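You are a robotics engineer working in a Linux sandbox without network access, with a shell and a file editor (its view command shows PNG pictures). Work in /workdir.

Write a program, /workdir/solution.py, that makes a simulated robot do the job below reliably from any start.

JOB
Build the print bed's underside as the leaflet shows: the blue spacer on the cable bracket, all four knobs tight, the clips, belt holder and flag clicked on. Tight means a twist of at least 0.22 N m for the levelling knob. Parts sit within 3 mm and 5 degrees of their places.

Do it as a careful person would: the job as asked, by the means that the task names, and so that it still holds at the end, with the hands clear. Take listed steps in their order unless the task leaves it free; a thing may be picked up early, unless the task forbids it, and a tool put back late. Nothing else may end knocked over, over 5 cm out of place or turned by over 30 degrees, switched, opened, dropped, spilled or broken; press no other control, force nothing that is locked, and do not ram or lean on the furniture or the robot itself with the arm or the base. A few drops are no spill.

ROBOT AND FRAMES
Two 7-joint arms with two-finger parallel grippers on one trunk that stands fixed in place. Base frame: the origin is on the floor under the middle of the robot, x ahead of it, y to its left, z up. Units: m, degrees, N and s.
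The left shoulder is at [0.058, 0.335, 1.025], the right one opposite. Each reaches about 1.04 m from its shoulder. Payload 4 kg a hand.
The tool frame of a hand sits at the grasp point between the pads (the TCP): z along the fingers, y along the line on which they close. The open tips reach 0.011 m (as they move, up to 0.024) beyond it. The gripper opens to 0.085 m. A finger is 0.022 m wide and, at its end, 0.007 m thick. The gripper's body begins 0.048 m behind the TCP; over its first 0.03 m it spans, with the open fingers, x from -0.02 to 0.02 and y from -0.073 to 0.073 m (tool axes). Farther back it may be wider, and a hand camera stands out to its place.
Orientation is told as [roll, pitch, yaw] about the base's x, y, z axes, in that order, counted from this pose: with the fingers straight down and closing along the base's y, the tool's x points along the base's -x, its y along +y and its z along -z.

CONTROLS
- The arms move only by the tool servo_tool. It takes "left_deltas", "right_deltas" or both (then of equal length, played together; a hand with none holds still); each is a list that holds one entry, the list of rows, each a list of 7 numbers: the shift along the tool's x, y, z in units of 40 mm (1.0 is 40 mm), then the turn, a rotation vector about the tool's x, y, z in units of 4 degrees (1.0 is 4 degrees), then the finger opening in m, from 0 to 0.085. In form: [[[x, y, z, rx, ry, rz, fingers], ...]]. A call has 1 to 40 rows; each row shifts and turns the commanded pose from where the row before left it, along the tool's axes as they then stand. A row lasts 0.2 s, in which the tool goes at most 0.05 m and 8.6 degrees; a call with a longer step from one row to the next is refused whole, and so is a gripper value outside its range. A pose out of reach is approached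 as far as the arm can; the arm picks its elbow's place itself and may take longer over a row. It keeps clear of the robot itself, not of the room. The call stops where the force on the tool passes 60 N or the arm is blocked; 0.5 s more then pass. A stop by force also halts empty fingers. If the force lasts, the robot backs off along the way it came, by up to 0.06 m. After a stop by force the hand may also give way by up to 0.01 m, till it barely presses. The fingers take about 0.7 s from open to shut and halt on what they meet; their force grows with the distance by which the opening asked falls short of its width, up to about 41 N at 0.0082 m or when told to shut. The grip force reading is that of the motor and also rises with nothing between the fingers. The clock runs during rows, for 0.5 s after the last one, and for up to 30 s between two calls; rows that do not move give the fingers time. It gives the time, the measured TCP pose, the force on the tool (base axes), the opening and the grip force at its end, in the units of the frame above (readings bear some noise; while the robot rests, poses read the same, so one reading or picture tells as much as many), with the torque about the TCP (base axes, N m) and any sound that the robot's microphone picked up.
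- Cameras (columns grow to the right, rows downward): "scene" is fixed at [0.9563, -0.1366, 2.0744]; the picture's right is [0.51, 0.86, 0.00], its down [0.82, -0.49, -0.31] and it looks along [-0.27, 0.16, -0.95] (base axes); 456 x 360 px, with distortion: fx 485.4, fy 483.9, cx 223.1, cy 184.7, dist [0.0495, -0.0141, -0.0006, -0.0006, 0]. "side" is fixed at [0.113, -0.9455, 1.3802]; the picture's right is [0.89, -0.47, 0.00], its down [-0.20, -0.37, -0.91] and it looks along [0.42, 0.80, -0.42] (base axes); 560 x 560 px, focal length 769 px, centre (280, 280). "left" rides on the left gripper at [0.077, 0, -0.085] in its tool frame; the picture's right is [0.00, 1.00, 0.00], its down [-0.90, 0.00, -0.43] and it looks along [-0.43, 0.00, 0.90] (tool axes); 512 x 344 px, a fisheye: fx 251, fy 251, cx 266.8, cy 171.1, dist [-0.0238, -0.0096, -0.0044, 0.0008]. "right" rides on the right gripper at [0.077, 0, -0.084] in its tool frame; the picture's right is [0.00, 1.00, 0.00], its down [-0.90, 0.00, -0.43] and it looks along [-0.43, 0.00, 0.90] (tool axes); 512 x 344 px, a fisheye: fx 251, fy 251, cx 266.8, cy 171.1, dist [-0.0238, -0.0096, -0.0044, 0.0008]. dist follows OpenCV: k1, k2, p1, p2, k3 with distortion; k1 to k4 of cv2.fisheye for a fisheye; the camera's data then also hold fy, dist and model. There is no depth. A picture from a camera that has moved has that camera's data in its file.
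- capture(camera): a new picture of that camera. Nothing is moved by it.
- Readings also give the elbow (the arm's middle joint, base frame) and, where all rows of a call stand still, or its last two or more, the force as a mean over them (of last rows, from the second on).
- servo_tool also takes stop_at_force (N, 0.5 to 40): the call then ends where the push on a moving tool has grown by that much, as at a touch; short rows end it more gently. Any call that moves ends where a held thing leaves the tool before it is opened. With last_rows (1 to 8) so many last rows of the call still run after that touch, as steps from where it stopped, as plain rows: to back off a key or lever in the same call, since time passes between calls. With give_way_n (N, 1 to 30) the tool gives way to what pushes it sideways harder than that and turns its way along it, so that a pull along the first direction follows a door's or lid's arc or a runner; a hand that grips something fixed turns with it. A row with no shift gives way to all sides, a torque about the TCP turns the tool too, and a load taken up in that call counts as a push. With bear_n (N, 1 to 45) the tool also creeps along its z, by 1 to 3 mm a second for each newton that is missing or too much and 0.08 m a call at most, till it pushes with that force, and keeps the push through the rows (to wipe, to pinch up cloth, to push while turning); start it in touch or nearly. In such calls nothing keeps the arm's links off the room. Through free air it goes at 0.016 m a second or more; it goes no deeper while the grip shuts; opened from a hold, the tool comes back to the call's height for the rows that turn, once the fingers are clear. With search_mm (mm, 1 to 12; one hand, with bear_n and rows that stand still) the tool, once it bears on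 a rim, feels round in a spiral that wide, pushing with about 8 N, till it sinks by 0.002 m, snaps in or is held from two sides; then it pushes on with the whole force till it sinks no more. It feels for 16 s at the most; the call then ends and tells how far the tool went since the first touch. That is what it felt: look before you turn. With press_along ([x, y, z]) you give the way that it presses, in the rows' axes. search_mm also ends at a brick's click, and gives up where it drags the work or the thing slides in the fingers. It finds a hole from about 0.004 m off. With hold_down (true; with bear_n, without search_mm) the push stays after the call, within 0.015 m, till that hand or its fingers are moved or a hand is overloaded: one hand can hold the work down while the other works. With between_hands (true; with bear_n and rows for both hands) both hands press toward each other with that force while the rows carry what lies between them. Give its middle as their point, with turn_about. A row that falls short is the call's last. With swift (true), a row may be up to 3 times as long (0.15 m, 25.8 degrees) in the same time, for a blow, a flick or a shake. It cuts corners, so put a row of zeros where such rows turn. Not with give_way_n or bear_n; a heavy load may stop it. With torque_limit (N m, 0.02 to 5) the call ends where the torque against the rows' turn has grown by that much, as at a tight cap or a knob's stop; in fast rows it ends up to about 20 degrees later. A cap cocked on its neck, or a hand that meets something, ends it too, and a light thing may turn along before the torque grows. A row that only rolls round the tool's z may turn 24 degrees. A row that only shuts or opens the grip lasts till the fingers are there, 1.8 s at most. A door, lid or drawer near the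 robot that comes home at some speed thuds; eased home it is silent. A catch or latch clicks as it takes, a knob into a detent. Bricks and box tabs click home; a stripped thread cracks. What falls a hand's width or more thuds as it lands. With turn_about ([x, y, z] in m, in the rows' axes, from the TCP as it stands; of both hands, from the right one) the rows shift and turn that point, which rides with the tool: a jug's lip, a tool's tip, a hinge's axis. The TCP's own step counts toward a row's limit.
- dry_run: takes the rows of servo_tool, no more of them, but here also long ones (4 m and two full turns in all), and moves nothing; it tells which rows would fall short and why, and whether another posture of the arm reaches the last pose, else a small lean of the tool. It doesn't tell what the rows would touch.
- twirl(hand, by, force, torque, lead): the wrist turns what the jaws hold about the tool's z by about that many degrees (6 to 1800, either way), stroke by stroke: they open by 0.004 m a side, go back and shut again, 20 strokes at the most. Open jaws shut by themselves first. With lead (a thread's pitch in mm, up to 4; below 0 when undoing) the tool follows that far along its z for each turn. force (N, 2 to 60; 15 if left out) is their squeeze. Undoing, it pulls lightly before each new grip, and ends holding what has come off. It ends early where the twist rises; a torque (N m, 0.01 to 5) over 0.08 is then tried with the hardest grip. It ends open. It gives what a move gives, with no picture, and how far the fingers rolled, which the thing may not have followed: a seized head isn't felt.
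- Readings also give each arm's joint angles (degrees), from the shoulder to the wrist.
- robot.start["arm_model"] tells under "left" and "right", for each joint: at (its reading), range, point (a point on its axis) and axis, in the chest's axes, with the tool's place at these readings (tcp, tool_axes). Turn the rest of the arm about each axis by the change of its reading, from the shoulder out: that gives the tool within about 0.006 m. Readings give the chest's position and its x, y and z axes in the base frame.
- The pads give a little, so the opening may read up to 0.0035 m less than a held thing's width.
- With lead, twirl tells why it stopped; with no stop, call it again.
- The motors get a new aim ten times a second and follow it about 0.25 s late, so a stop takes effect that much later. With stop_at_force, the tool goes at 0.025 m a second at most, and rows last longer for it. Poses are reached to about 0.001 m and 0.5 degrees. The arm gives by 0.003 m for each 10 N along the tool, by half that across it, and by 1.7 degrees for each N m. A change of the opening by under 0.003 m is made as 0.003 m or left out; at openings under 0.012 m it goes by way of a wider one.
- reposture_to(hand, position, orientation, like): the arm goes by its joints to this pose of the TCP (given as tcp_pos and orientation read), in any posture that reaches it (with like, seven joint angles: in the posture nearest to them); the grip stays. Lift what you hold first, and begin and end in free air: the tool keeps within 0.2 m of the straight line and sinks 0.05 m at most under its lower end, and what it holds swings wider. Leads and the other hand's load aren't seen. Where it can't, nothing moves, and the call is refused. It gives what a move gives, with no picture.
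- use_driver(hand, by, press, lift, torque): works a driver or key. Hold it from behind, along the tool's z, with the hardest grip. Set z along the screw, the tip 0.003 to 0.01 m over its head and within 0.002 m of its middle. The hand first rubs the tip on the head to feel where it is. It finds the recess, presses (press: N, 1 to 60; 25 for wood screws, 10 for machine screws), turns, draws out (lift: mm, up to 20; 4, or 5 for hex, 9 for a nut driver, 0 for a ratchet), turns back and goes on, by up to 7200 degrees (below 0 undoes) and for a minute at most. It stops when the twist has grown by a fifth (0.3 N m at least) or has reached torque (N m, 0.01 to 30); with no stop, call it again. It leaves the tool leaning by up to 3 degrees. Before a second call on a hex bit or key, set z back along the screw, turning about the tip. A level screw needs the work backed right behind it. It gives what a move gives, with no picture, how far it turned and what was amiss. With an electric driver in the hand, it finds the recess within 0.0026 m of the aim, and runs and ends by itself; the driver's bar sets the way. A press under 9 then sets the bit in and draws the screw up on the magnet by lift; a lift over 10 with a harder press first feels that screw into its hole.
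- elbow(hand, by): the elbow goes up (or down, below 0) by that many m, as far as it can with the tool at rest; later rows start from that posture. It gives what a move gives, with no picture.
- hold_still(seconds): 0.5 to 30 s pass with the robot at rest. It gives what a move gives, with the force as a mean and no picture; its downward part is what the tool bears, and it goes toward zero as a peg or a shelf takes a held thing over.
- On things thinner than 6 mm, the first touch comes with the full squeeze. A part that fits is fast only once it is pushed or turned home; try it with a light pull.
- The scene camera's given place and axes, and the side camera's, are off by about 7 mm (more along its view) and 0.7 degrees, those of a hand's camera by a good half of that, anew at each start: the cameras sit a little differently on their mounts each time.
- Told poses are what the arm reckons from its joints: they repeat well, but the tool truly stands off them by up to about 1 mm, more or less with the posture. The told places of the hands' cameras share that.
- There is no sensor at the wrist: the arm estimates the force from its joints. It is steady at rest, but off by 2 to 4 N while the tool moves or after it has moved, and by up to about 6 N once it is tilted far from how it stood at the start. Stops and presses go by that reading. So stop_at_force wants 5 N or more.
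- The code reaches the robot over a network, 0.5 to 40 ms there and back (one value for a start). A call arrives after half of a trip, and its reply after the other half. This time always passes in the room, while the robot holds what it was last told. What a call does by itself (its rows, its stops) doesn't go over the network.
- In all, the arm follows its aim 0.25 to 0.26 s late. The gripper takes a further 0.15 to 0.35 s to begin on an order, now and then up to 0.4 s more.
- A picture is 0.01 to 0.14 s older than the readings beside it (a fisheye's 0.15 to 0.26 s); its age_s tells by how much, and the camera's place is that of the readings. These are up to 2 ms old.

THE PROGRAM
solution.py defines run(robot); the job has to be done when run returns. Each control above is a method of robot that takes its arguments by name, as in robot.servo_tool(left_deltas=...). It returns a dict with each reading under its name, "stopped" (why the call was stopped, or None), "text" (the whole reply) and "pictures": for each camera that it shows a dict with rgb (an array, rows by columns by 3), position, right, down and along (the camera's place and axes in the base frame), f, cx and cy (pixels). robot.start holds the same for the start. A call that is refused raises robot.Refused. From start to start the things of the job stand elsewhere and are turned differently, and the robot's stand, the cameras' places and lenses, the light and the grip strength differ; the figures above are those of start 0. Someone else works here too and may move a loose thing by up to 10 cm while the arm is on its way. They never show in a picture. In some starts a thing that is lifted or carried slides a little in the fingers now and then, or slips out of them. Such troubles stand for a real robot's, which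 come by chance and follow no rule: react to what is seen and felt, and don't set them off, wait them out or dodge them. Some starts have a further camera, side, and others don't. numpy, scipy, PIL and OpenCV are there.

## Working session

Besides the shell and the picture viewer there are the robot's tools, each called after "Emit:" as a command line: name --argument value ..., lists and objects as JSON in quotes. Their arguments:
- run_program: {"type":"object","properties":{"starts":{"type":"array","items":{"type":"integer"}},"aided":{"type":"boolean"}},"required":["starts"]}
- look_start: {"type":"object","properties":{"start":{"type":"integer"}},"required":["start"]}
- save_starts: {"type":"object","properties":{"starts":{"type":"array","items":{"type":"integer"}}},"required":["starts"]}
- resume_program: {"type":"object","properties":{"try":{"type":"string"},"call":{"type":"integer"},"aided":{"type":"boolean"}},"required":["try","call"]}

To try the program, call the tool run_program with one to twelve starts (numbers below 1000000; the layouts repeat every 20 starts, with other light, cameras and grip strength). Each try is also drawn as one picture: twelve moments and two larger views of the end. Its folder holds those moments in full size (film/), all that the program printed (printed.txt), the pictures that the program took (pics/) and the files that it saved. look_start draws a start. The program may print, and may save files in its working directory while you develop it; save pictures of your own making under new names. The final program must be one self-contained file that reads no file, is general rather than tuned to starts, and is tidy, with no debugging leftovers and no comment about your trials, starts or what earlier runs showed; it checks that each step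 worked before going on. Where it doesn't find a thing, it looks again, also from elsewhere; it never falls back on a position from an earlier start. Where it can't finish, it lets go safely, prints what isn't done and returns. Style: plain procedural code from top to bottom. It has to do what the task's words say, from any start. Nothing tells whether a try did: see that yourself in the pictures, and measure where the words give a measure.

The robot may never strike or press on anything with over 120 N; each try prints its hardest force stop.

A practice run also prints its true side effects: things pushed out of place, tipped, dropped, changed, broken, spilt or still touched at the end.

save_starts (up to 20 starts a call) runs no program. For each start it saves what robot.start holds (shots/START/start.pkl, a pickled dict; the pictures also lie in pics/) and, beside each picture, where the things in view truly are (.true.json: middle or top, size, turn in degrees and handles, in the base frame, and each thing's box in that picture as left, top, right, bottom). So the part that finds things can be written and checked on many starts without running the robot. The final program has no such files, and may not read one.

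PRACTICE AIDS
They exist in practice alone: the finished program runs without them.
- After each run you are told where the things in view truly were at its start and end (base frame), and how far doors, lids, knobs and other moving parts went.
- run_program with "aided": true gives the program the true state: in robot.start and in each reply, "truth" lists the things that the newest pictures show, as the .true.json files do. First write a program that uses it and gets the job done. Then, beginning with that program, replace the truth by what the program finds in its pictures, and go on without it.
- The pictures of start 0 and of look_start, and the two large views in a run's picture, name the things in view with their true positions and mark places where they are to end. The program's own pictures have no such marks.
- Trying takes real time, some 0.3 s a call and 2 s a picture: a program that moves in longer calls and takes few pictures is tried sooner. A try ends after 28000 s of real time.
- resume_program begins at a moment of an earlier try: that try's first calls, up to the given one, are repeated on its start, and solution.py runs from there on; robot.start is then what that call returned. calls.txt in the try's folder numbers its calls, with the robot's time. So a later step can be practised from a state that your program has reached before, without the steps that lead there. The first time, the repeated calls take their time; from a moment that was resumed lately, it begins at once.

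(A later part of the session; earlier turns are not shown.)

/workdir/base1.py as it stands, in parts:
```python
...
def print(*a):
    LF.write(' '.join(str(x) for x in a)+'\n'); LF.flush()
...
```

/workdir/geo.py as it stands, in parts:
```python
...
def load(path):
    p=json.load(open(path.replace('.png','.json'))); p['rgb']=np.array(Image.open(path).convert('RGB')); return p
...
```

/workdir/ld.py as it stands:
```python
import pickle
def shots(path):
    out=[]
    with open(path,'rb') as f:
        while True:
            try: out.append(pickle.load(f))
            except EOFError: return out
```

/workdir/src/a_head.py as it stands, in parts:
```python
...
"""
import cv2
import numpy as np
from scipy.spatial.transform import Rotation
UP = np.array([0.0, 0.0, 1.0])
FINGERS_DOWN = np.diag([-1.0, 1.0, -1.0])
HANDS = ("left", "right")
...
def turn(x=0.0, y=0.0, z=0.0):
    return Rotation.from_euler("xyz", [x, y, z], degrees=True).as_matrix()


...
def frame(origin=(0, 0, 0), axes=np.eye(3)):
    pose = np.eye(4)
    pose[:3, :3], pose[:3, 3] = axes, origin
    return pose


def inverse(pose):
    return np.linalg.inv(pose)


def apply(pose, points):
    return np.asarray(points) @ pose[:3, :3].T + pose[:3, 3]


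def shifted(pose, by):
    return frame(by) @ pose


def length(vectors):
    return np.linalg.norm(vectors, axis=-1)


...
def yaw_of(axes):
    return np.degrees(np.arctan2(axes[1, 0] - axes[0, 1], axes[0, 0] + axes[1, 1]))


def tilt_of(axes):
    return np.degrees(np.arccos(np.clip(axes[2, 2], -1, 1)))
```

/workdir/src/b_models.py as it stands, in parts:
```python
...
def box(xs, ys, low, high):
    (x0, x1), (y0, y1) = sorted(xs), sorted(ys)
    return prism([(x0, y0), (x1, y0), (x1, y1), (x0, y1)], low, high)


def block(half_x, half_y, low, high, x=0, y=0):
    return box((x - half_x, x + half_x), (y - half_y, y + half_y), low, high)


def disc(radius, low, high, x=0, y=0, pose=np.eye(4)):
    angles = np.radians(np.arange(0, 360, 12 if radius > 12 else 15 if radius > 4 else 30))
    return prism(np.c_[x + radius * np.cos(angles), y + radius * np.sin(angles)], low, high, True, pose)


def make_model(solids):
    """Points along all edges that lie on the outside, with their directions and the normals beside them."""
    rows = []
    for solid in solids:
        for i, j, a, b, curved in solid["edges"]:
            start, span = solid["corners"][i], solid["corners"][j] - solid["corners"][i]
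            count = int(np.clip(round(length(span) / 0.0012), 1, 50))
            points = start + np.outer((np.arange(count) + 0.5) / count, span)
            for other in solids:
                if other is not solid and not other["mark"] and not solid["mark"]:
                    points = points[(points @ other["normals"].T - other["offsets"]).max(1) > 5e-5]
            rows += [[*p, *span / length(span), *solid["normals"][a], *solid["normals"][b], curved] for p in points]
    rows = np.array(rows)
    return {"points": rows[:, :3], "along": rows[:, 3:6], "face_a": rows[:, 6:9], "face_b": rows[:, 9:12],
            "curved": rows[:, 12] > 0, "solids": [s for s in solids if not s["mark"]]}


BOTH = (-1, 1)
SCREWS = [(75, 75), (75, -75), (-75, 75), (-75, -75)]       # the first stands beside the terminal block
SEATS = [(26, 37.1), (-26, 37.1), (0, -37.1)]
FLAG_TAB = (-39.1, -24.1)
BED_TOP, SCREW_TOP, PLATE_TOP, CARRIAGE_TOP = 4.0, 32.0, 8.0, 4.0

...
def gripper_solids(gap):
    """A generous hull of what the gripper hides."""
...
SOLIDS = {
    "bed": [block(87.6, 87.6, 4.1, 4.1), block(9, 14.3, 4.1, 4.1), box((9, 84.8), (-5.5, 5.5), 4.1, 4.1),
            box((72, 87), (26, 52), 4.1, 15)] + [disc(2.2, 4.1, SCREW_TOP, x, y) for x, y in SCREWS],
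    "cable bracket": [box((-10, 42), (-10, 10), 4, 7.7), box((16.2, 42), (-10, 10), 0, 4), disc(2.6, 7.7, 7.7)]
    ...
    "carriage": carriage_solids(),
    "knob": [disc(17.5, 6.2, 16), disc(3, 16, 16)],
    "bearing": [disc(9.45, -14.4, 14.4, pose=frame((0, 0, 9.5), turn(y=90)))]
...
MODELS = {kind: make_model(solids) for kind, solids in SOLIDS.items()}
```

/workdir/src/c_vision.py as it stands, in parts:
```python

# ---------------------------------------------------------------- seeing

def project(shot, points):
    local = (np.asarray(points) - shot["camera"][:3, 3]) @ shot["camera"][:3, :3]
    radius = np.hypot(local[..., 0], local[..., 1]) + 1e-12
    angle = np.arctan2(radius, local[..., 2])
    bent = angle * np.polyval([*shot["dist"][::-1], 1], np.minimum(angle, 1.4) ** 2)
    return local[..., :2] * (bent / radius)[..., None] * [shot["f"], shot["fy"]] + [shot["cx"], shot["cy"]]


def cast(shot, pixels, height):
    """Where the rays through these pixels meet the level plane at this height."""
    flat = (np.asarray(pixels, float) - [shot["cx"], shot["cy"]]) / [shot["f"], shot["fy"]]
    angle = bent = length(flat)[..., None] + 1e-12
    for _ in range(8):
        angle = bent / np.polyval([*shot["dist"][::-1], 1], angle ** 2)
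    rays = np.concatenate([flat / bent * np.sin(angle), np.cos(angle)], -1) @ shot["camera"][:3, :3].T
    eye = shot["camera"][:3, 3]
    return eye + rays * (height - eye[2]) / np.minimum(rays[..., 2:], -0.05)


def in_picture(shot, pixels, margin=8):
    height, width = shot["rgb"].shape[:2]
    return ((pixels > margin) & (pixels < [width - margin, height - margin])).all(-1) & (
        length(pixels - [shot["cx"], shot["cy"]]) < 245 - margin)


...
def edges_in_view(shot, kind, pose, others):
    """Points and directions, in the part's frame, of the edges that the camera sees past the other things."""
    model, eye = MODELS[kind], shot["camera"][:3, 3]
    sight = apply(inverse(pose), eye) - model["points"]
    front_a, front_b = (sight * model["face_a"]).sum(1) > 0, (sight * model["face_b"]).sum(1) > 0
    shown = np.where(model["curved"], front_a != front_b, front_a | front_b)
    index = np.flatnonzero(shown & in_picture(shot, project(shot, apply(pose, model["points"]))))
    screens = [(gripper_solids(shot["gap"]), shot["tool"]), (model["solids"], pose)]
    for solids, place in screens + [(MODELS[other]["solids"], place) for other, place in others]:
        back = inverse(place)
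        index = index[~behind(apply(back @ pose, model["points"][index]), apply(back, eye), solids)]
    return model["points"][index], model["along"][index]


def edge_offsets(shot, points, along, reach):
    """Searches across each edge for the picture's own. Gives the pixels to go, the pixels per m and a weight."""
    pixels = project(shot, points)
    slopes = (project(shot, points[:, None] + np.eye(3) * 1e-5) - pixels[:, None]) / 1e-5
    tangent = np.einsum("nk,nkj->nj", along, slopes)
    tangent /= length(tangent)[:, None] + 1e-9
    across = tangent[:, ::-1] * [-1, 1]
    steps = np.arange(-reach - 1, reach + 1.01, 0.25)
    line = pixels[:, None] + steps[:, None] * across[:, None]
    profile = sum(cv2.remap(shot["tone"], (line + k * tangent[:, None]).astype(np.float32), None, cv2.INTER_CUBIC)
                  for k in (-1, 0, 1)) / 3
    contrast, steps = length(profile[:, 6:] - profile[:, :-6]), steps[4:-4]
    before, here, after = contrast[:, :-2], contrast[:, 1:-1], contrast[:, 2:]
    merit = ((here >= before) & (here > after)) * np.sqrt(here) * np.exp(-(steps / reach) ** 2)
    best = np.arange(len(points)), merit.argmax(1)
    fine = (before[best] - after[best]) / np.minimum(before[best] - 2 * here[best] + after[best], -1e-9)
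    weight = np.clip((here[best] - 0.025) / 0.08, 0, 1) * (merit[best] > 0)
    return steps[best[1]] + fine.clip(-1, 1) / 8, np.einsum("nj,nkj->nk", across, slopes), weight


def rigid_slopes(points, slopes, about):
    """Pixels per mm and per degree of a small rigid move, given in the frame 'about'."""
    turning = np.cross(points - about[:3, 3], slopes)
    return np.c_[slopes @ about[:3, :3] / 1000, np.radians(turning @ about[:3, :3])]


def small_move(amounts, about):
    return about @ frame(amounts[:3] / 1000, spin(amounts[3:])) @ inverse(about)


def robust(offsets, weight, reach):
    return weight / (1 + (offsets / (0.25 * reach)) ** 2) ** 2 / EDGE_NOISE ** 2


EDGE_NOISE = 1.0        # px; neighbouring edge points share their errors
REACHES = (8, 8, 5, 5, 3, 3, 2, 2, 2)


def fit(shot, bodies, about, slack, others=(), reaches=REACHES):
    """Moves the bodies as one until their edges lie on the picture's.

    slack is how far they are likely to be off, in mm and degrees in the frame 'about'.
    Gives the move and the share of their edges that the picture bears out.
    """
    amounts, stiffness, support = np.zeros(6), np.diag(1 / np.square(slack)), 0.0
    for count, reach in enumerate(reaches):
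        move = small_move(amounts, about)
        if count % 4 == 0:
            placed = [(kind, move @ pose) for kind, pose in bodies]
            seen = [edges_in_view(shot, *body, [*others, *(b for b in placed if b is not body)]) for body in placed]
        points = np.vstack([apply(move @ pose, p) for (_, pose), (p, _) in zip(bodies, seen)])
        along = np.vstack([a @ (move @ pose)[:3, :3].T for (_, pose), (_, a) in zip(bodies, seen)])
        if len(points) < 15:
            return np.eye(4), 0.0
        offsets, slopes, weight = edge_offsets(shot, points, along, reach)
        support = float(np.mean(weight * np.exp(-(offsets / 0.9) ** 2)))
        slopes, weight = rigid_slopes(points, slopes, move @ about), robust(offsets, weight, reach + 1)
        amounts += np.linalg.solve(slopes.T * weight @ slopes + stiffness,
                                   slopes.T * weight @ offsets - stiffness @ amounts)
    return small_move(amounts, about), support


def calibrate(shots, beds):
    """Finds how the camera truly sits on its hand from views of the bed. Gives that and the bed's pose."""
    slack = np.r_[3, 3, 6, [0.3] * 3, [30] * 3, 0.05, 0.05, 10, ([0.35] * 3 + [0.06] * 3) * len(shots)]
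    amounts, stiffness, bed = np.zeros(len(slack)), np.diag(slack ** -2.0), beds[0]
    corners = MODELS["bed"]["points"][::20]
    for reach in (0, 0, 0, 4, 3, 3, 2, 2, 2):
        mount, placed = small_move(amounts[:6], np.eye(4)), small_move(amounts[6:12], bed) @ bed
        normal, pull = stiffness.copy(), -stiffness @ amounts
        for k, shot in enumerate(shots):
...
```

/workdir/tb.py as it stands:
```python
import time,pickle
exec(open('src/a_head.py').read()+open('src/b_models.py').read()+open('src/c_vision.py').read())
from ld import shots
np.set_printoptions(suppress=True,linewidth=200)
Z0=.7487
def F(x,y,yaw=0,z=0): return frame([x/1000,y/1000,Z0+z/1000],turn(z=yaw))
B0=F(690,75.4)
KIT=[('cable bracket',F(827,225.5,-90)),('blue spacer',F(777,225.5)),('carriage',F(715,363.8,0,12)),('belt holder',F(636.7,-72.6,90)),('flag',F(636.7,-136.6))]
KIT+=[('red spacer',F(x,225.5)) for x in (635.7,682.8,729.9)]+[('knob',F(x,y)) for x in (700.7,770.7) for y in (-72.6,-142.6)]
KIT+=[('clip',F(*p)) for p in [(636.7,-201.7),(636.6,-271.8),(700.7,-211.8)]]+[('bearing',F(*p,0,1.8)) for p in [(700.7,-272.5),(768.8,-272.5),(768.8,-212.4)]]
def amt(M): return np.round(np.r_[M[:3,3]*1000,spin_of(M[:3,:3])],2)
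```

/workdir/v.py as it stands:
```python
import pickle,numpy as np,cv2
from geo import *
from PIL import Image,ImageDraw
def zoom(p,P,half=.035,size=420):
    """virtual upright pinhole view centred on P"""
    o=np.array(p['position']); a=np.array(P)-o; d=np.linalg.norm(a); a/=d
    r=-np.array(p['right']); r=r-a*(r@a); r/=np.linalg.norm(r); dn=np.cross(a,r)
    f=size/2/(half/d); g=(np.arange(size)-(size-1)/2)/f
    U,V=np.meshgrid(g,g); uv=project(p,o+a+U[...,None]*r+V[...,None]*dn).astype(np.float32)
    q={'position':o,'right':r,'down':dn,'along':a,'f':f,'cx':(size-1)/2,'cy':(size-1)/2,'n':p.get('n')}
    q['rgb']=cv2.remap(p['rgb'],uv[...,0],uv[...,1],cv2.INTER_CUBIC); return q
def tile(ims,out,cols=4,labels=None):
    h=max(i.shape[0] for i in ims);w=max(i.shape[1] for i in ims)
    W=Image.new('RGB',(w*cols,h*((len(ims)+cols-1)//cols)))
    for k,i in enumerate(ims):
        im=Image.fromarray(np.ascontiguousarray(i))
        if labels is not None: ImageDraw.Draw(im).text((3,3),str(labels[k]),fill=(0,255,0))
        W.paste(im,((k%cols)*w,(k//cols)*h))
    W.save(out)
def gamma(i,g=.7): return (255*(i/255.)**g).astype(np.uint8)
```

```bash
cd /workdir && python - <<'EOF'
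import re
s=open('src/c_vision.py').read()
a=s.index('def calibrate'); 
s=s[:a]+'''def level(pose, height=None):
    """The pose without its tilt."""
    return frame([*pose[:2, 3], pose[2, 3] if height is None else height], turn(z=yaw_of(pose)))


def calibrate(shots):
    """Finds how each camera truly sits on its hand from views of the bed. Gives that and the bed's pose."""
    slack = np.r_[[3, 3, 6, 0.3, 0.3, 0.3] * 2, 30, 30, 30, 0.05, 0.05, 10, ([0.35] * 3 + [0.06] * 3) * len(shots)]
    amounts, stiffness, first = np.zeros(len(slack)), np.diag(slack ** -2.0), level(shots[-1]["bed"])
    marks = MODELS["bed"]["points"][::20]
    for reach in (0, 0, 0, 4, 3, 3, 2, 2, 2, None):
        mounts = {hand: small_move(amounts[6 * k:6 * k + 6], np.eye(4)) for k, hand in enumerate(HANDS)}
        bed = small_move(amounts[12:18], first) @ first
        if reach is None:
            return mounts, level(bed)
        normal, pull = stiffness.copy(), -stiffness @ amounts
        for k, shot in enumerate(shots):
            own, mount = slice(18 + 6 * k, 24 + 6 * k), 6 * HANDS.index(shot["hand"])
            view = {**shot, "camera": small_move(amounts[own], shot["tool"]) @ shot["told"] @ mounts[shot["hand"]]}
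            if reach:
                points, along = edges_in_view(view, "bed", bed, [])
                points = apply(bed, points)
                offsets, slopes, weight = edge_offsets(view, points, along @ bed[:3, :3].T, reach)
                weight = robust(offsets, weight, reach)
            else:
                pixels, slopes = project_with_slopes(view, apply(bed, marks))
                offsets = (project(shot, apply(shot["bed"], marks)) - pixels).ravel()
                points, slopes, weight = apply(bed, marks).repeat(2, 0), slopes.swapaxes(1, 2).reshape(-1, 3), 1.0
            rows = np.zeros((len(points), len(slack)))
            rows[:, mount:mount + 6] = -rigid_slopes(points, slopes, view["camera"])
            rows[:, 12:18] = rigid_slopes(points, slopes, bed)
            rows[:, own] = -rigid_slopes(points, slopes, shot["tool"])
            normal, pull = normal + rows.T * weight @ rows, pull + rows.T * weight @ offsets
        amounts += np.linalg.solve(normal, pull)


def develop(shot, mount):
    """Adds to a picture what the searches need."""
    shot["told"] = frame(shot["position"], np.array([shot["right"], shot["down"], shot["along"]]).T)
    shot["camera"] = shot["told"] @ mount
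    shot["tone"] = (shot["rgb"].astype(np.float32) / 255 + 0.04) ** 0.7
    shot["hsv"] = cv2.cvtColor(cv2.GaussianBlur(shot["rgb"].astype(np.float32) / 255, (0, 0), 0.7), cv2.COLOR_RGB2HSV)
    fingers = cover(shot, gripper_solids(shot["gap"])[1:], shot["tool"], np.zeros(shot["rgb"].shape[:2], np.uint8))
    shot["clear"] = (fingers == 0) & in_picture(shot, np.indices(fingers.shape)[::-1].transpose(1, 2, 0), 2)
    return shot


def cover(shot, solids, pose, canvas, corner=(0, 0)):
    """Fills in what the solids cover of the picture, on a canvas that begins at this corner of it."""
    for solid in solids:
        pixels = (project(shot, apply(pose, solid["corners"])) - corner).clip(-2000, 2000)
        cv2.fillConvexPoly(canvas, cv2.convexHull(np.int32(pixels * 16)), 1, cv2.LINE_8, 4)
    return canvas


def colour_mask(shot, colour):
    hues, saturations, darkest = COLOURS[colour]
    hue, saturation, value = shot["hsv"].transpose(2, 0, 1)
    mask = ((hue - hues[0]) % 360 <= hues[1] - hues[0]) & (value > darkest) & shot["clear"]
    mask &= (saturation >= saturations[0]) & (saturation <= saturations[1])
    return cv2.morphologyEx(np.uint8(mask), cv2.MORPH_OPEN, np.ones((3, 3))) > 0


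def blobs(mask, least=20):
    """Each patch of the mask, as a mask of its own and as its pixels."""
    count, labels, stats, _ = cv2.connectedComponentsWithStats(np.uint8(mask), connectivity=4)
    patches = [labels == k for k in range(1, count) if stats[k, cv2.CC_STAT_AREA] >= least]
    return [(patch, np.argwhere(patch)[:, ::-1]) for patch in patches]


def spot_bed(shot):
    """The bed, known by the T of tape on its dark sheet, whose length tells how far off it is."""
    best, eye = (0.0, None), shot["camera"][:3, 3]
    for patch, pixels in blobs(colour_mask(shot, "amber"), 60):
        near, far = (cv2.dilate(np.uint8(patch), np.ones((size, size))) > 0 for size in (7, 15))
        if np.median(shot["hsv"][far & ~near, 2]) > 0.6 * np.median(shot["hsv"][patch, 2]):
            continue
        flat = cast(shot, pixels, eye[2] - 1)[:, :2] - eye[:2]
        way = np.linalg.svd(flat - flat.mean(0), full_matrices=False)[2][0]
        reach = (flat - flat.mean(0)) @ way
        if (reach ** 3).sum() < 0:
            way, reach = -way, -reach
        for drop in TAPE_LENGTH / np.ptp(reach) * np.array([0.9, 0.94, 0.98, 1.02]):
            middle = eye[:2] + (flat.mean(0) + way * reach.min()) * drop + way * 0.009
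            guess = frame([*middle, eye[2] - drop - BED_TOP / 1000], turn(z=np.degrees(np.arctan2(way[1], way[0]))))
            pose, support = fit(shot, "bed", guess, guess, [20, 20, 20, 0.5, 0.5, 5], reaches=WIDE_REACHES)
            best = max(best, (support, pose), key=lambda found: found[0])
    return best[1] if best[0] > 0.35 else None


def spot_carriage(shot, floor):
    """The carriage, known by the triangle of its three bearing seats."""
    seats = [cast(shot, pixels.mean(0), floor + 0.018) for _, pixels in blobs(colour_mask(shot, "teal"), 40)]
    model, best = np.array(SEATS) / 1000, (0.0, None)
    for triple in permutations(seats[:10], 3):
        found = np.array(triple)[:, :2]
        a, b = (model - model.mean(0)) @ [1, 1j], (found - found.mean(0)) @ [1, 1j]
        way = np.vdot(a, b) / abs(np.vdot(a, b))
        if abs(a * way - b).max() < 0.011:
            axes = turn(z=np.angle(way, deg=True))
            guess = frame([*found.mean(0) - axes[:2, :2] @ model.mean(0), floor + 0.011], axes)
            pose, support = fit(shot, "carriage", guess, guess, [10, 10, 10, 0.3, 0.3, 5], reaches=WIDE_REACHES)
            best = max(best, (support, pose), key=lambda found: found[0])
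    return [best] if best[0] > 0.3 else []


def resting(kind, axes, middle, floor):
    """The pose of a part that lies so turned on the floor, with its middle over this point."""
    corners = MODELS[kind]["corners"] @ axes.T
    return frame([*(middle - axes @ MODELS[kind]["middle"])[:2], floor - corners[:, 2].min()], axes)


def middle_of(kind, pose):
    return apply(pose, MODELS[kind]["middle"])


def overlap(shot, kind, pose, patch, centre, size):
    """How well the part's outline agrees with the patch, from 0 to 1."""
    corner = np.maximum(np.int32(centre) - size, 0)
    window = slice(corner[1], corner[1] + 2 * size), slice(corner[0], corner[0] + 2 * size)
    seen = patch[window]
    drawn = cover(shot, MODELS[kind]["solids"], pose, np.zeros(seen.shape, np.uint8), corner) > 0
    both = (drawn & seen).sum()
    return both / (patch.sum() + (drawn & (shot["clear"][window] | seen)).sum() - both)


def explain(shot, kind, patch, pixels, floor_at):
    """The resting pose of this kind of part that explains the patch best, and how well it does so."""
    centre, model = pixels.mean(0), MODELS[kind]
    floor = floor_at(cast(shot, centre, floor_at(None) + 0.015))
    scale = shot["f"] / length(cast(shot, centre, floor) - shot["camera"][:3, 3])
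    span = length(np.ptp(model["corners"], axis=0)) * scale
    if scale < 500 or not 0.06 < len(pixels) / span ** 2 < 0.8:
        return 0.0, None
    guesses = []
    for rest, period in RESTS[kind]:
        for yaw in range(0, period, 15):
            axes = turn(z=yaw) @ turn(*rest)
            height = middle_of(kind, resting(kind, axes, UP, floor))[2]
            pose = resting(kind, axes, cast(shot, centre, height), floor)
            guesses.append((overlap(shot, kind, pose, patch, centre, int(span)), rest, pose))
    guesses.sort(key=lambda guess: -guess[0])
    best, tried = (0.0, None), []
    for share, rest, guess in guesses:
        if share < max(0.35, guesses[0][0] - 0.15) or len(tried) == 5:
            break
        if tried.count(rest) < 2:
            tried.append(rest)
            slack = [5, 5, PARTS[kind].get("raised", 0.3), 0.1, 0.1, 12]
            pose, support = fit(shot, kind, guess, frame(middle_of(kind, guess)), slack, reaches=REACHES[2:])
            merit = (overlap(shot, kind, pose, patch, centre, int(span)) + support) / 2 - 0.04 * any(rest)
            best = max(best, (merit, pose), key=lambda found: found[0])
    return best


def spot(shot, colour, floor_at, fitted=(), within=None):
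    """The loose parts of this colour in the picture, as (kind, pose, merit). within is a point and a distance."""
    taken = np.zeros(shot["clear"].shape, np.uint8)
    for kind, pose in fitted:
        if kind == "carriage" and colour == "teal" or PARTS[kind]["colour"] == colour:
            cover(shot, MODELS[kind]["solids"], pose, taken)
    found = []
    for patch, pixels in blobs(colour_mask(shot, colour) & (cv2.dilate(taken, np.ones((5, 5))) == 0)):
        if within and length((cast(shot, pixels.mean(0), within[0][2]) - within[0])[:2]) > within[1]:
            continue
        kinds = [kind for kind in RESTS if PARTS[kind]["colour"] == colour]
        merit, pose, kind = max(((*explain(shot, kind, patch, pixels, floor_at), kind) for kind in kinds),
                                key=lambda found: found[0])
        if merit > 0.45:
            found.append((kind, pose, merit))
    return found
'''
a=s.index('def fit(shot'); b=s.index('def level')
s=s[:a]+'''def fit(shot, kind, guess, about, slack, others=(), reaches=REACHES):
    """Moves the part until its edges lie on the picture's.

    slack is how far the guess is likely to be off, in mm and degrees in the frame 'about'.
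    Gives the pose and the share of the part's edges that the picture bears out.
    """
    amounts, stiffness, pose, support = np.zeros(6), np.diag(1 / np.square(slack)), guess, 0.0
    for count, reach in enumerate(reaches):
        if count % 3 == 0:
            marks, along = edges_in_view(shot, kind, pose, others)
        if len(marks) < 15:
            return guess, 0.0
        points = apply(pose, marks)
        offsets, slopes, weight = edge_offsets(shot, points, along @ pose[:3, :3].T, reach)
        support = float(np.mean(weight * np.exp(-(offsets / 0.9) ** 2)))
        slopes, weight = rigid_slopes(points, slopes, pose @ inverse(guess) @ about), robust(offsets, weight, reach)
        amounts += np.linalg.solve(slopes.T * weight @ slopes + stiffness,
                                   slopes.T * weight @ offsets - stiffness @ amounts)
        pose = small_move(amounts, about) @ guess
    return pose, support


'''+s[b:]
s=s.replace('''    return weight / (1 + (offsets / (0.25 * reach)) ** 2) ** 2 / EDGE_NOISE ** 2


EDGE_NOISE = 1.0        # px; neighbouring edge points share their errors
REACHES = (8, 8, 5, 5, 3, 3, 2, 2, 2)
''','''    return weight / (1 + (4 * offsets / (reach + 1)) ** 2) ** 2
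''')
s=s.replace('''    pixels = project(shot, points)
    slopes = (project(shot, points[:, None] + np.eye(3) * 1e-5) - pixels[:, None]) / 1e-5
    tangent''','''    pixels, slopes = project_with_slopes(shot, points)
    tangent''')
s=s.replace('''def cast(''','''def project_with_slopes(shot, points):
    pixels = project(shot, points)
    return pixels, (project(shot, points[:, None] + np.eye(3) * 1e-5) - pixels[:, None]) / 1e-5


def cast(''')
s=s.replace('''- seeing

''','''- seeing

REACHES = (8, 8, 5, 5, 3, 3, 2, 2, 2)       # px searched across an edge, round by round
WIDE_REACHES = (14, 14, 10) + REACHES
COLOURS = {     # hues, saturations, least brightness
    "red": ((-14, 9), (0.48, 1), 0.2), "brick": ((8, 18.5), (0.58, 1), 0.15), "orange": ((17, 27.5), (0.62, 1), 0.18),
    "amber": ((26, 42), (0.6, 1), 0.3), "yellow": ((37, 60), (0.57, 1), 0.18), "teal": ((164, 200), (0.3, 1), 0.12),
    "blue": ((204, 240), (0.36, 1), 0.12), "pale": ((0, 360), (0, 0.31), 0.25),
}


''')
open('src/c_vision.py','w').write(s)
s=open('src/a_head.py').read()
s=s.replace('import cv2\n','from itertools import permutations\n\nimport cv2\n')
open('src/a_head.py','w').write(s)
s=open('src/b_models.py').read()
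s=s.replace('''    rows = np.array(rows)
''','''    rows, solids = np.array(rows), [solid for solid in solids if not solid["mark"]]
    corners = np.vstack([solid["corners"] for solid in solids])
''').replace('''"solids": [s for s in solids if not s["mark"]]}''','''"solids": solids, "corners": corners,
            "middle": (corners.min(0) + corners.max(0)) / 2}''')
s=s.replace('BED_TOP, SCREW_TOP, PLATE_TOP, CARRIAGE_TOP = 4.0, 32.0, 8.0, 4.0','BED_TOP, SCREW_TOP = 4.0, 32.0\nTAPE_LENGTH = 0.094')
s=s.replace('"knob": [disc(17.5, 6.2, 16), disc(3, 16, 16)]','"knob": [disc(17.5, 6.2, 16), disc(6, 0, 6.2), disc(3, 16, 16)]')
s+='''
# period: the turn after which a part looks the same (0: round). The fingers take it at 'grip', closing at the angle
# 'across' to its y, with their lowest corner 'low' above its foot. It can first touch 'entry' above its place.
PARTS = {
    "cable bracket": {"colour": "teal", "period": 360, "grip": (28, 0), "width": 20, "low": 3.5, "entry": 28},
    "blue spacer": {"colour": "blue", "period": 0, "width": 15.8, "low": 5, "entry": 24},
    "red spacer": {"colour": "brick", "period": 0, "width": 15.8, "low": 5, "entry": 28},
    "carriage": {"colour": "pale", "period": 360, "width": 6.6, "low": 5.3, "entry": 10},
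    "knob": {"colour": "red", "period": 0, "width": 35, "low": 5.5, "entry": 2},
    "bearing": {"colour": "pale", "period": 180, "across": 90, "width": 29, "low": 5.5, "entry": 6, "raised": 1.5},
    "clip": {"colour": "orange", "period": 180, "width": 33, "low": 11.5, "entry": 8.5, "clicks": True},
    "flag": {"colour": "pale", "period": 180, "width": 20, "low": 4, "entry": 8, "clicks": True},
    "belt holder": {"colour": "yellow", "period": 180, "across": 90, "width": 30, "low": 5, "entry": 8, "clicks": True},
}

# The ways in which a part can lie, as turns about x and y, each with the period of its look from above.
RESTS = {
    "cable bracket": [((0, 0), 360), ((90, 0), 360), ((-90, 0), 360), ((180, 0), 360)],
    "blue spacer": [((0, 0), 1), ((90, 0), 180)],
    "red spacer": [((0, 0), 1), ((90, 0), 180)],
    "knob": [((0, 0), 1), ((180, 0), 1), ((90, 0), 360)],
    "bearing": [((0, 0), 180), ((0, 90), 1)],
    "clip": [((0, 0), 180), ((180, 0), 180), ((0, 90), 360), ((90, 0), 360)],
    "flag": [((0, 0), 180), ((0, 90), 360), ((90, 0), 360)],
    "belt holder": [((0, 0), 180), ((180, 0), 180), ((90, 0), 360), ((0, 90), 360)],
}
'''
open('src/b_models.py','w').write(s)
EOF
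cat > t1.py <<'EOF'
exec(open('tb.py').read())
out={}
for st in (14,3,8,19):
    S=[develop(s,np.eye(4)) for s in shots(f'runs/006_start{st}/shots.pkl')]
    t=time.time(); U=[]
    for i in (0,1):
        b=spot_bed(S[i]); print(st,i,None if b is None else amt(b))
        if b is not None: g=b; S[i]['bed']=b; U.append(S[i])
    for i in (2,3,4,7,8,9):
        S[i]['bed'],s=fit(S[i],'bed',g,g,[20,20,20,.5,.5,3],reaches=WIDE_REACHES); U.append(S[i])
    M,bed=calibrate(U); print('  ',amt(M['left']),amt(M['right']),amt(bed),round(time.time()-t,1))
    for h in HANDS: out[st,h]=M[h]
    for i in (0,1,5,6,10,11):
        s=develop(S[i],M[S[i]['hand']]); t=time.time()
        f=[x for c in ('teal','blue','brick','red','orange','yellow','pale') for x in spot(s,c,lambda p:bed[2,3])]+[('carriage',p,m) for m,p in spot_carriage(s,bed[2,3])]
        good=[];bad=[]
        for k,p,m in f:
            d=min(length((middle_of(k,p)-middle_of(k,q))[:2]) for kk,q in KIT if kk==k)*1000
            (good if d<5 and tilt_of(p)<5 else bad).append(f'{k[:5]}:{m:.2f}'+('' if d<5 and tilt_of(p)<5 else f'@{np.round(p[:2,3]*1000).astype(int)}t{tilt_of(p):.0f}'))
        print('    ',i,round(time.time()-t,1),len(good),'min',sorted(good,key=lambda x:x[-4:])[:2],'BAD',' '.join(bad))
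pickle.dump(out,open('tmp/mounts.pkl','wb'))
EOF
python t1.py
```

```text
14 0 [700.73  79.81 738.53   0.15   0.15  -0.18]
14 1 [690.38  72.02 747.41   0.12   0.22  -0.02]
   [  1.29   1.79 -12.3    0.53  -0.52  -0.26] [ 3.15  0.07 -1.56 -0.09  0.22  0.08] [688.9   74.77 752.02   0.     0.    -0.08] 1.4
     0 0.5 2 min ['red s:0.51', 'carri:0.58'] BAD beari:0.79@[291 567]t0 beari:0.65@[386 565]t0
     1 0.5 6 min ['clip:0.45', 'beari:0.56'] BAD beari:0.47@[569  63]t0
     5 0.8 6 min ['carri:0.53', 'blue :0.66'] BAD 
     6 0.7 5 min ['carri:0.55', 'knob:0.58'] BAD blue :0.53@[775 222]t90
     10 0.9 12 min ['beari:0.66', 'beari:0.68'] BAD beari:0.46@[913  -2]t0
     11 0.8 11 min ['beari:0.58', 'belt :0.70'] BAD knob:0.46@[769 -91]t90 beari:0.47@[574  63]t0 beari:0.51@[ 703 -278]t0
3 0 [696.08  74.69 738.5    0.04   0.13   0.31]
3 1 [684.54  73.62 745.03   0.16   0.28   0.17]
   [ 0.01  1.62 -7.99 -0.08 -0.05  0.07] [ 3.93  1.51  2.61 -0.31  0.05  0.24] [689.97  74.85 748.17   0.     0.     0.03] 1.4
     0 0.6 3 min ['red s:0.50', 'red s:0.52'] BAD cable:0.45@[713 407]t0 beari:0.82@[294 567]t0 beari:0.65@[390 566]t0
     1 0.6 5 min ['beari:0.68', 'knob:0.75'] BAD 
     5 0.8 6 min ['carri:0.55', 'blue :0.69'] BAD flag:0.74@[938 180]t90
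     6 0.8 5 min ['carri:0.54', 'knob:0.58'] BAD cable:0.53@[735 404]t180 blue :0.57@[774 218]t90
     10 1.0 11 min ['clip:0.70', 'knob:0.72'] BAD cable:0.61@[825 187]t0 beari:0.54@[908  18]t0
     11 0.9 11 min ['beari:0.58', 'beari:0.64'] BAD blue :0.65@[770 228]t90 knob:0.53@[761 -90]t90 beari:0.62@[ 741 -309]t0
8 0 [690.08  72.57 746.88  -0.06   0.22   0.5 ]
8 1 [685.97  80.99 746.77   0.24   0.49   0.32]
   [ 0.11 -3.34  9.8  -0.28  0.03  0.26] [-1.08 -2.99  8.93 -0.39 -0.03  0.06] [690.69  76.97 740.95   0.     0.     0.32] 1.3
     0 0.7 4 min ['red s:0.55', 'red s:0.63'] BAD cable:0.50@[713 406]t0 cable:0.48@[714 327]t180 beari:0.55@[422  -2]t90 beari:0.63@[393 561]t0
     1 0.6 4 min ['clip:0.62', 'flag:0.69'] BAD clip:0.49@[ 643 -271]t0 beari:0.66@[ 705 -270]t0
     5 0.9 4 min ['carri:0.61', 'blue :0.75'] BAD cable:0.80@[832 225]t0 red s:0.80@[735 225]t0 flag:0.46@[629 182]t90 beari:0.48@[585  75]t0
     6 0.8 6 min ['knob:0.60', 'carri:0.64'] BAD cable:0.48@[709 404]t0 cable:0.47@[762 405]t0 knob:0.59@[697 -64]t0
     10 1.1 15 min ['blue :0.62', 'beari:0.66'] BAD clip:0.51@[ 640 -268]t0
     11 1.0 13 min ['beari:0.58', 'beari:0.59'] BAD flag:0.50@[ 796 -305]t90
19 0 [693.14  74.78 746.    -0.11  -0.08   0.12]
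19 1 [690.74  75.56 746.38   0.16   0.27  -0.33]
   [-0.31 -0.29 -0.14 -0.05 -0.08  0.19] [ 0.61  0.77 -0.18 -0.27  0.1  -0.26] [690.48  75.33 748.24   0.     0.    -0.04] 1.6
     0 0.7 4 min ['red s:0.58', 'red s:0.58'] BAD cable:0.50@[714 406]t0 cable:0.47@[714 328]t180 beari:0.82@[297 563]t0 beari:0.60@[395 561]t0
     1 0.5 6 min ['clip:0.51', 'clip:0.53'] BAD 
     5 0.8 8 min ['carri:0.62', 'knob:0.64'] BAD flag:0.60@[927 196]t90
     6 0.8 6 min ['carri:0.62', 'knob:0.66'] BAD cable:0.46@[710 407]t0 cable:0.46@[735 405]t180 flag:0.46@[782 428]t90
     10 0.9 12 min ['knob:0.65', 'clip:0.67'] BAD beari:0.53@[915  31]t0
     11 0.8 11 min ['red s:0.64', 'knob:0.65'] BAD flag:0.52@[ 788 -217]t90
```

```bash
cd /workdir && python - <<'EOF'
s=open('src/c_vision.py').read()
s=s.replace('''def level(pose''','''def fit_widely(shot, kind, guess, others=()):
    """Fits the bed or the carriage from several starts around a rough guess."""
    shifts = np.vstack([np.zeros(3), np.eye(3), -np.eye(3), list(product(BOTH, repeat=3))]) * [0.005, 0.005, 0.008]
    return max((fit(shot, kind, shifted(guess, shift), guess, [15, 15, 15, 0.4, 0.4, 4], others, (12, 12) + REACHES)
                for shift in shifts), key=lambda found: found[1])


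def level(pose''')
s=s.replace('WIDE_REACHES = (14, 14, 10) + REACHES\n','')
s=s.replace('''        for drop in TAPE_LENGTH / np.ptp(reach) * np.array([0.9, 0.94, 0.98, 1.02]):''','''        for drop in TAPE_LENGTH / np.ptp(reach) * np.array([0.93, 1.0]):''')
s=s.replace('''            pose, support = fit(shot, "bed", guess, guess, [20, 20, 20, 0.5, 0.5, 5], reaches=WIDE_REACHES)
            best = max(best, (support, pose), key=lambda found: found[0])
    return best[1] if best[0] > 0.35 else None''','''            best = max(best, fit_widely(shot, "bed", guess), key=lambda found: found[1])
    return best[0] if best[1] > 0.4 else None''').replace('best, eye = (0.0, None), shot','best, eye = (None, 0.0), shot')
s=s.replace('''            pose, support = fit(shot, "carriage", guess, guess, [10, 10, 10, 0.3, 0.3, 5], reaches=WIDE_REACHES)
            best = max(best, (support, pose), key=lambda found: found[0])
    return [best] if best[0] > 0.3 else []''','''            best = max(best, fit_widely(shot, "carriage", guess), key=lambda found: found[1])
    return [("carriage", *best)] if best[1] > 0.35 else []''').replace('np.array(SEATS) / 1000, (0.0, None)','np.array(SEATS) / 1000, (None, 0.0)')
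open('src/c_vision.py','w').write(s)
s=open('src/a_head.py').read().replace('import permutations','import permutations, product'); open('src/a_head.py','w').write(s)
s=open('t1.py').read()
s=s.replace("S[i]['bed'],s=fit(S[i],'bed',g,g,[20,20,20,.5,.5,3],reaches=WIDE_REACHES); U.append(S[i])","S[i]['bed'],s=fit_widely(S[i],'bed',g); U.append(S[i]); print('  ',round(s,2),end='')")
s=s.replace("f=[x for c in ('teal','blue','brick','red','orange','yellow','pale') for x in spot(s,c,lambda p:bed[2,3])]+[('carriage',p,m) for m,p in spot_carriage(s,bed[2,3])]","f=spot_carriage(s,bed[2,3]); f+=[x for c in ('teal','blue','brick','red','orange','yellow','pale') for x in spot(s,c,lambda p:bed[2,3],[x[:2] for x in f],(bed[:3,3],.5))]")
s=s.replace("for i in (0,1,5,6,10,11)","for i in (6,10,11)").replace("print(st,i,None if b is None else amt(b))","print(st,i,b is not None,end=' ')")
open('t1.py','w').write(s)
EOF
python t1.py
```

```text
14 0 True 14 1 True    0.68   0.26   0.22   0.36   0.32   0.33   [-0.26  2.02 -1.93 -0.35  0.45 -0.03] [ 12.41  -0.45 -19.46  -0.13  -1.64   0.41] [704.61  84.64 740.84   0.     0.    -0.44] 11.2
     6 2.2 0 min [] BAD carri:0.56@[723 372]t0 red s:0.74@[645 234]t0 red s:0.69@[693 234]t0 red s:0.63@[741 234]t0 knob:0.56@[708 -62]t0
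     10 0.7 2 min ['knob:0.63', 'clip:0.75'] BAD knob:0.63@[ 778 -139]t0 knob:0.65@[780 -59]t0 knob:0.63@[701 -59]t0 clip:0.68@[ 630 -201]t0 belt :0.70@[629 -61]t0 beari:0.48@[943  20]t0 beari:0.59@[ 776 -214]t0 beari:0.66@[ 775 -281]t0 beari:0.52@[ 699 -282]t0 flag:0.66@[ 630 -131]t0
     11 0.7 2 min ['flag:0.67', 'clip:0.73'] BAD red s:0.79@[690 248]t0 knob:0.62@[709 -67]t0 knob:0.64@[ 709 -144]t0 knob:0.68@[ 782 -145]t0 clip:0.71@[ 635 -285]t0 clip:0.69@[ 708 -219]t0 belt :0.63@[637 -66]t0 beari:0.63@[ 712 -295]t0
3 0 True 3 1 True    0.66   0.66   0.65   0.77   0.81   0.73   [ 0.01  1.61 -7.98 -0.08 -0.05  0.07] [ 3.93  1.52  2.62 -0.31  0.05  0.24] [689.97  74.85 748.16   0.     0.     0.04] 9.9
     6 2.3 5 min ['carri:0.54', 'knob:0.58'] BAD blue :0.59@[777 232]t90
     10 1.0 11 min ['clip:0.70', 'knob:0.72'] BAD cable:0.61@[826 224]t180 beari:0.54@[908  18]t0
     11 1.0 11 min ['beari:0.58', 'beari:0.63'] BAD blue :0.65@[770 228]t90 knob:0.53@[764 -89]t90 beari:0.62@[ 741 -309]t0
8 0 True 8 1 True    0.77   0.73   0.71   0.8   0.77   0.74   [ 2.47  2.42  0.64 -0.23 -0.31  0.36] [-3.27  0.84 -0.06 -0.49 -0.12  0.23] [689.25  74.71 750.86   0.     0.     0.05] 10.1
     6 2.4 5 min ['carri:0.64', 'blue :0.69'] BAD knob:0.59@[698 -66]t0
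     10 1.1 15 min ['blue :0.63', 'beari:0.65'] BAD clip:0.50@[ 635 -263]t0
     11 0.8 11 min ['beari:0.57', 'knob:0.71'] BAD flag:0.55@[ 718 -278]t90
19 0 True 19 1 True    0.77   0.74   0.71   0.74   0.8   0.71   [-0.32 -0.29 -0.14 -0.05 -0.08  0.19] [ 0.61  0.76 -0.18 -0.27  0.1  -0.26] [690.48  75.33 748.24   0.     0.    -0.04] 11.2
     6 2.4 6 min ['carri:0.62', 'knob:0.67'] BAD 
     10 1.0 12 min ['knob:0.65', 'clip:0.67'] BAD beari:0.53@[915  31]t0
     11 0.8 11 min ['red s:0.64', 'knob:0.64'] BAD flag:0.52@[ 788 -217]t90
```

```bash
cd /workdir && python - <<'EOF'
s=open('src/b_models.py').read()
s=s.replace('''def make_model(solids):''','''def shaded(mark, shade):
    """The mark, known to be darker (-1) or brighter (1) than what lies around it."""
    return {**mark, "shade": shade}


def make_model(solids):''')
s=s.replace('''            rows += [[*p, *span / length(span), *solid["normals"][a], *solid["normals"][b], curved] for p in points]''',
'''            edge = [*span / length(span), *solid["normals"][a], *solid["normals"][b], curved, solid.get("shade", 0)]
            rows += [[*point, *edge] for point in points]''')
s=s.replace('''"curved": rows[:, 12] > 0, "solids"''','''"curved": rows[:, 12] > 0, "shade": rows[:, 13], "solids"''')
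s=s.replace('''    "bed": [block(87.6, 87.6, 4.1, 4.1), block(9, 14.3, 4.1, 4.1), box((9, 84.8), (-5.5, 5.5), 4.1, 4.1),
            box((72, 87), (26, 52), 4.1, 15)] + [disc(2.2, 4.1, SCREW_TOP, x, y) for x, y in SCREWS],''',
'''    "bed": [shaded(block(87.6, 87.6, 4.1, 4.1), -1), shaded(block(9, 14.3, 4.1, 4.1), 1),
            shaded(box((9, 84.8), (-5.5, 5.5), 4.1, 4.1), 1), box((72, 87), (26, 52), 4.1, 15)]
           + [disc(2.2, 4.1, SCREW_TOP, x, y) for x, y in SCREWS],''')
open('src/b_models.py','w').write(s)
s=open('src/c_vision.py').read()
s=s.replace('''"""Points and directions, in the part's frame, of the edges that the camera sees past the other things."""''','''"""Which of the model's edge points the camera sees past the fingers and the other things."""''')
s=s.replace('''    return model["points"][index], model["along"][index]''','''    return index''')
s=s.replace('''def edge_offsets(shot, points, along, reach):
    """Searches across each edge for the picture's own. Gives the pixels to go, the pixels per m and a weight."""
''','''def edge_offsets(shot, kind, pose, index, reach):
    """Searches across the edges for the picture's own: the points, pixels to go, pixels per m and weights."""
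    model = MODELS[kind]
    points, along = apply(pose, model["points"][index]), model["along"][index] @ pose[:3, :3].T
''')
s=s.replace('''    contrast, steps = length(profile[:, 6:] - profile[:, :-6]), steps[4:-4]
''','''    change, steps = profile[:, 6:] - profile[:, :-6], steps[4:-4]
    contrast = length(change) * (change.sum(2) * model["shade"][index, None] <= 0)
''')
s=s.replace('''    return steps[best[1]] + fine''','''    return points, steps[best[1]] + fine''')
s=s.replace('''            marks, along = edges_in_view(shot, kind, pose, others)
        if len(marks) < 15:
            return guess, 0.0
        points = apply(pose, marks)
        offsets, slopes, weight = edge_offsets(shot, points, along @ pose[:3, :3].T, reach)''','''            index = edges_in_view(shot, kind, pose, others)
        if len(index) < 15:
            return guess, 0.0
        points, offsets, slopes, weight = edge_offsets(shot, kind, pose, index, reach)''')
s=s.replace('''                points, along = edges_in_view(view, "bed", bed, [])
                points = apply(bed, points)
                offsets, slopes, weight = edge_offsets(view, points, along @ bed[:3, :3].T, reach)''','''                index = edges_in_view(view, "bed", bed, [])
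                points, offsets, slopes, weight = edge_offsets(view, "bed", bed, index, reach)''')
open('src/c_vision.py','w').write(s)
EOF
cat > t3.py <<'EOF'
exec(open('tb.py').read())
for st in range(20):
    D=pickle.load(open(f'shots/{st}/start.pkl','rb')); row=[]
    for h in HANDS:
        s=dict(D['pictures'][h]); s.update(gap=.085,tool=frame(D[h+'_tcp_pos'],turn(*D[h+'_orientation'])@FINGERS_DOWN)); develop(s,np.eye(4))
        t=time.time(); b=spot_bed(s); row.append('none' if b is None else str(np.round(amt(b)[[0,1,2,5]]).astype(int)))
    print(st,*row,end=' | ' if st%2==0 else '\n')
EOF
python t1.py | grep -v "^     "; python t3.py
```

```text
14 0 True 14 1 True    0.68   0.43   0.39   0.77   0.43   0.47   [-2.6  -5.17 -2.28 -0.   -0.2  -0.36] [ 3.43 -1.69  9.65  0.    0.27 -0.02] [694.18  75.66 741.09   0.     0.     0.03] 12.0
3 0 True 3 1 True    0.66   0.65   0.65   0.77   0.81   0.73   [ 0.02  1.64 -7.97 -0.07 -0.05  0.06] [ 3.93  1.51  2.64 -0.31  0.05  0.24] [689.97  74.85 748.15   0.     0.     0.04] 10.8
8 0 True 8 1 True    0.76   0.73   0.71   0.8   0.77   0.74   [ 2.47  2.42  0.65 -0.23 -0.31  0.36] [-3.27  0.85 -0.04 -0.48 -0.12  0.23] [689.25  74.71 750.84   0.     0.     0.05] 10.9
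19 0 True 19 1 True    0.76   0.73   0.71   0.74   0.79   0.71   [-0.31 -0.3  -0.14 -0.05 -0.08  0.19] [ 0.61  0.75 -0.18 -0.27  0.1  -0.26] [690.48  75.33 748.24   0.     0.    -0.04] 12.1
0 none none | 1 none [694  76 740   0]
2 none none | 3 none none
4 none [689  76 739   0] | 5 none none
6 [692  74 742   0] none | 7 [696  74 740   0] [695  81 744   0]
8 none none | 9 none none
10 none [693  81 740   0] | 11 none none
12 none none | 13 none [697  78 740   0]
14 none none | 15 [690  75 748   0] none
16 none none | 17 [693  77 748   0] [693  80 749   0]
18 [691  71 755   0] none | 19 none none
```

```bash
cd /workdir && cat >> tb.py <<'EOF'
from v import zoom,gamma,tile
import geo
def over(s,items,P,half,size=400,g=.75,others=()):
    p=dict(s); C=s['camera']; p.update(position=C[:3,3],right=C[:3,0],down=C[:3,1],along=C[:3,2])
    q=zoom(p,P,half,size); im=gamma(q['rgb'],g).copy()
    for k,M in items:
        idx=edges_in_view(s,k,M,others)
        for u in geo.project(q,apply(M,MODELS[k]['points'][idx])):
            if abs(u).max()<5000: cv2.circle(im,(int(u[0]*16),int(u[1]*16)),12,(0,255,0),-1,cv2.LINE_AA,4)
    return im
EOF
cat > t4.py <<'EOF'
exec(open('tb.py').read())
S=[develop(s,np.eye(4)) for s in shots(f'runs/006_start14/shots.pkl')]
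ims=[]
for i in (0,1):
    b=spot_bed(S[i]); print(amt(b),fit(S[i],'bed',b,b,[1]*6,reaches=(2,))[1], fit(S[i],'bed',B0,B0,[15,15,15,.4,.4,4])[1]); ims.append(over(S[i],[('bed',b)],B0[:3,3],.13))
for i in (3,):
    b2,s=fit_widely(S[i],'bed',b); print(amt(b2),s); ims.append(over(S[i],[('bed',b2)],B0[:3,3],.13))
tile(ims,'tmp/a.png',3)
EOF
python t4.py
```

```text
[701.08  79.61 738.09   0.05   0.11  -0.2 ] 0.633915009837077 0.6251726979922442
[702.16  83.3  735.39   0.91  -0.39  -0.31] 0.6424484105991216 0.8285819254423883
[690.68  81.01 739.13   1.05  -0.37  -0.81] 0.43385352209277944
```

View /workdir/tmp/a.png

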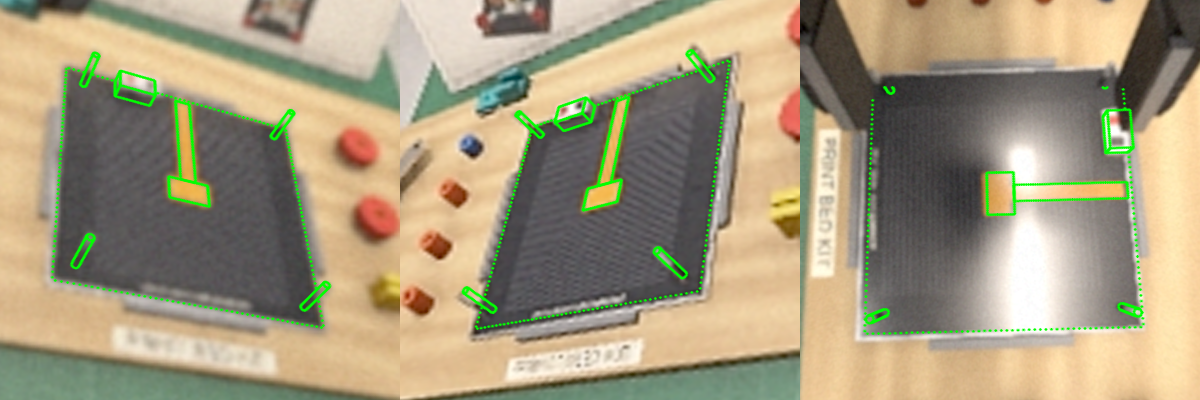

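```bash
cd /workdir && python - <<'EOF'
s=open('src/c_vision.py').read()
a=s.index('def fit_widely'); b=s.index('def level')
s=s[:a]+'''def grid(side, step, heights=(0,)):
    ticks = np.arange(-side, side + step / 2, step)
    return np.array(list(product(ticks, ticks, heights)))


def sweep(shot, kind, guess, shifts, others=()):
    """Tries the part at each of these shifts. Gives the pose whose edges show most strongly, and how strongly."""
    model, index = MODELS[kind], edges_in_view(shot, kind, guess, others)
    if len(index) < 15:
        return guess, 0.0
    index = index[::len(index) // 150 + 1]
    points = apply(guess, model["points"][index])
    across = across_edges(project_with_slopes(shot, points)[1], model["along"][index] @ guess[:3, :3].T)
    pixels = project(shot, points + shifts[:, None]).astype(np.float32)
    ahead, back = (cv2.remap(shot["tone"], pixels + np.float32(side * across), None, cv2.INTER_LINEAR,
                             borderMode=cv2.BORDER_REPLICATE) for side in (1.2, -1.2))
    contrast = length(ahead - back) * ((ahead - back).sum(2) * model["shade"][index] <= 0)
    strength = np.minimum(contrast / 0.25, 1).mean(1)
    return shifted(guess, shifts[strength.argmax()]), float(strength.max())


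def fit_widely(shot, kind, guess, others=(), shifts=grid(0.018, 0.002, np.arange(-0.02, 0.021, 0.004))):
    """Fits the bed or the carriage from a rough guess."""
    guess = sweep(shot, kind, guess, shifts, others)[0]
    return fit(shot, kind, guess, guess, [8, 8, 8, 0.3, 0.3, 4], others)


'''+s[b:]
s=s.replace('''    tangent = np.einsum("nk,nkj->nj", along, slopes)
    tangent /= length(tangent)[:, None] + 1e-9
    across = tangent[:, ::-1] * [-1, 1]
''','''    across = across_edges(slopes, along)
    tangent = across[:, ::-1] * [1, -1]
''')
s=s.replace('''def edge_offsets(''','''def across_edges(slopes, along):
    """The direction in the picture across each edge; on a mark it points outward."""
    across = np.einsum("nk,nkj->nj", along, slopes)[:, ::-1] * [-1, 1]
    return across / (length(across)[:, None] + 1e-9)


def edge_offsets(''')
s=s.replace('np.array([0.93, 1.0])','np.array([0.85, 0.92, 1.0])')
open('src/c_vision.py','w').write(s)
EOF
python t1.py | grep -v "^     "; python t3.py | head -4
```

```text
14 0 True 14 1 True    0.24   0.16   0.19   0.31   0.29   0.3   [-30.31 -17.43 -28.96  -1.81   5.85  -1.12] [ 18.95  -0.   -35.8    0.16  -2.42   0.58] [715.02 101.81 729.22   0.     0.    -0.42] 1.9
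3 0 True 3 1 True    0.66   0.65   0.65   0.77   0.8   0.73   [ 0.01  1.65 -7.96 -0.07 -0.05  0.06] [ 3.93  1.5   2.64 -0.31  0.05  0.24] [689.98  74.85 748.14   0.     0.     0.04] 1.6
8 0 True 8 1 True    0.76   0.73   0.71   0.79   0.77   0.73   [ 2.47  2.42  0.64 -0.24 -0.31  0.36] [-3.28  0.83 -0.05 -0.49 -0.11  0.23] [689.25  74.71 750.85   0.     0.     0.05] 1.6
19 0 True 19 1 True    0.76   0.73   0.71   0.74   0.79   0.7   [-0.31 -0.3  -0.14 -0.05 -0.08  0.19] [ 0.61  0.76 -0.18 -0.27  0.1  -0.26] [690.48  75.33 748.25   0.     0.    -0.04] 1.8
0 none none | 1 none [695  76 740   0]
2 none none | 3 none none
4 none [690  77 738   0] | 5 none none
6 [692  74 743   0] none | 7 [696  74 741   0] [694  80 746   0]
```

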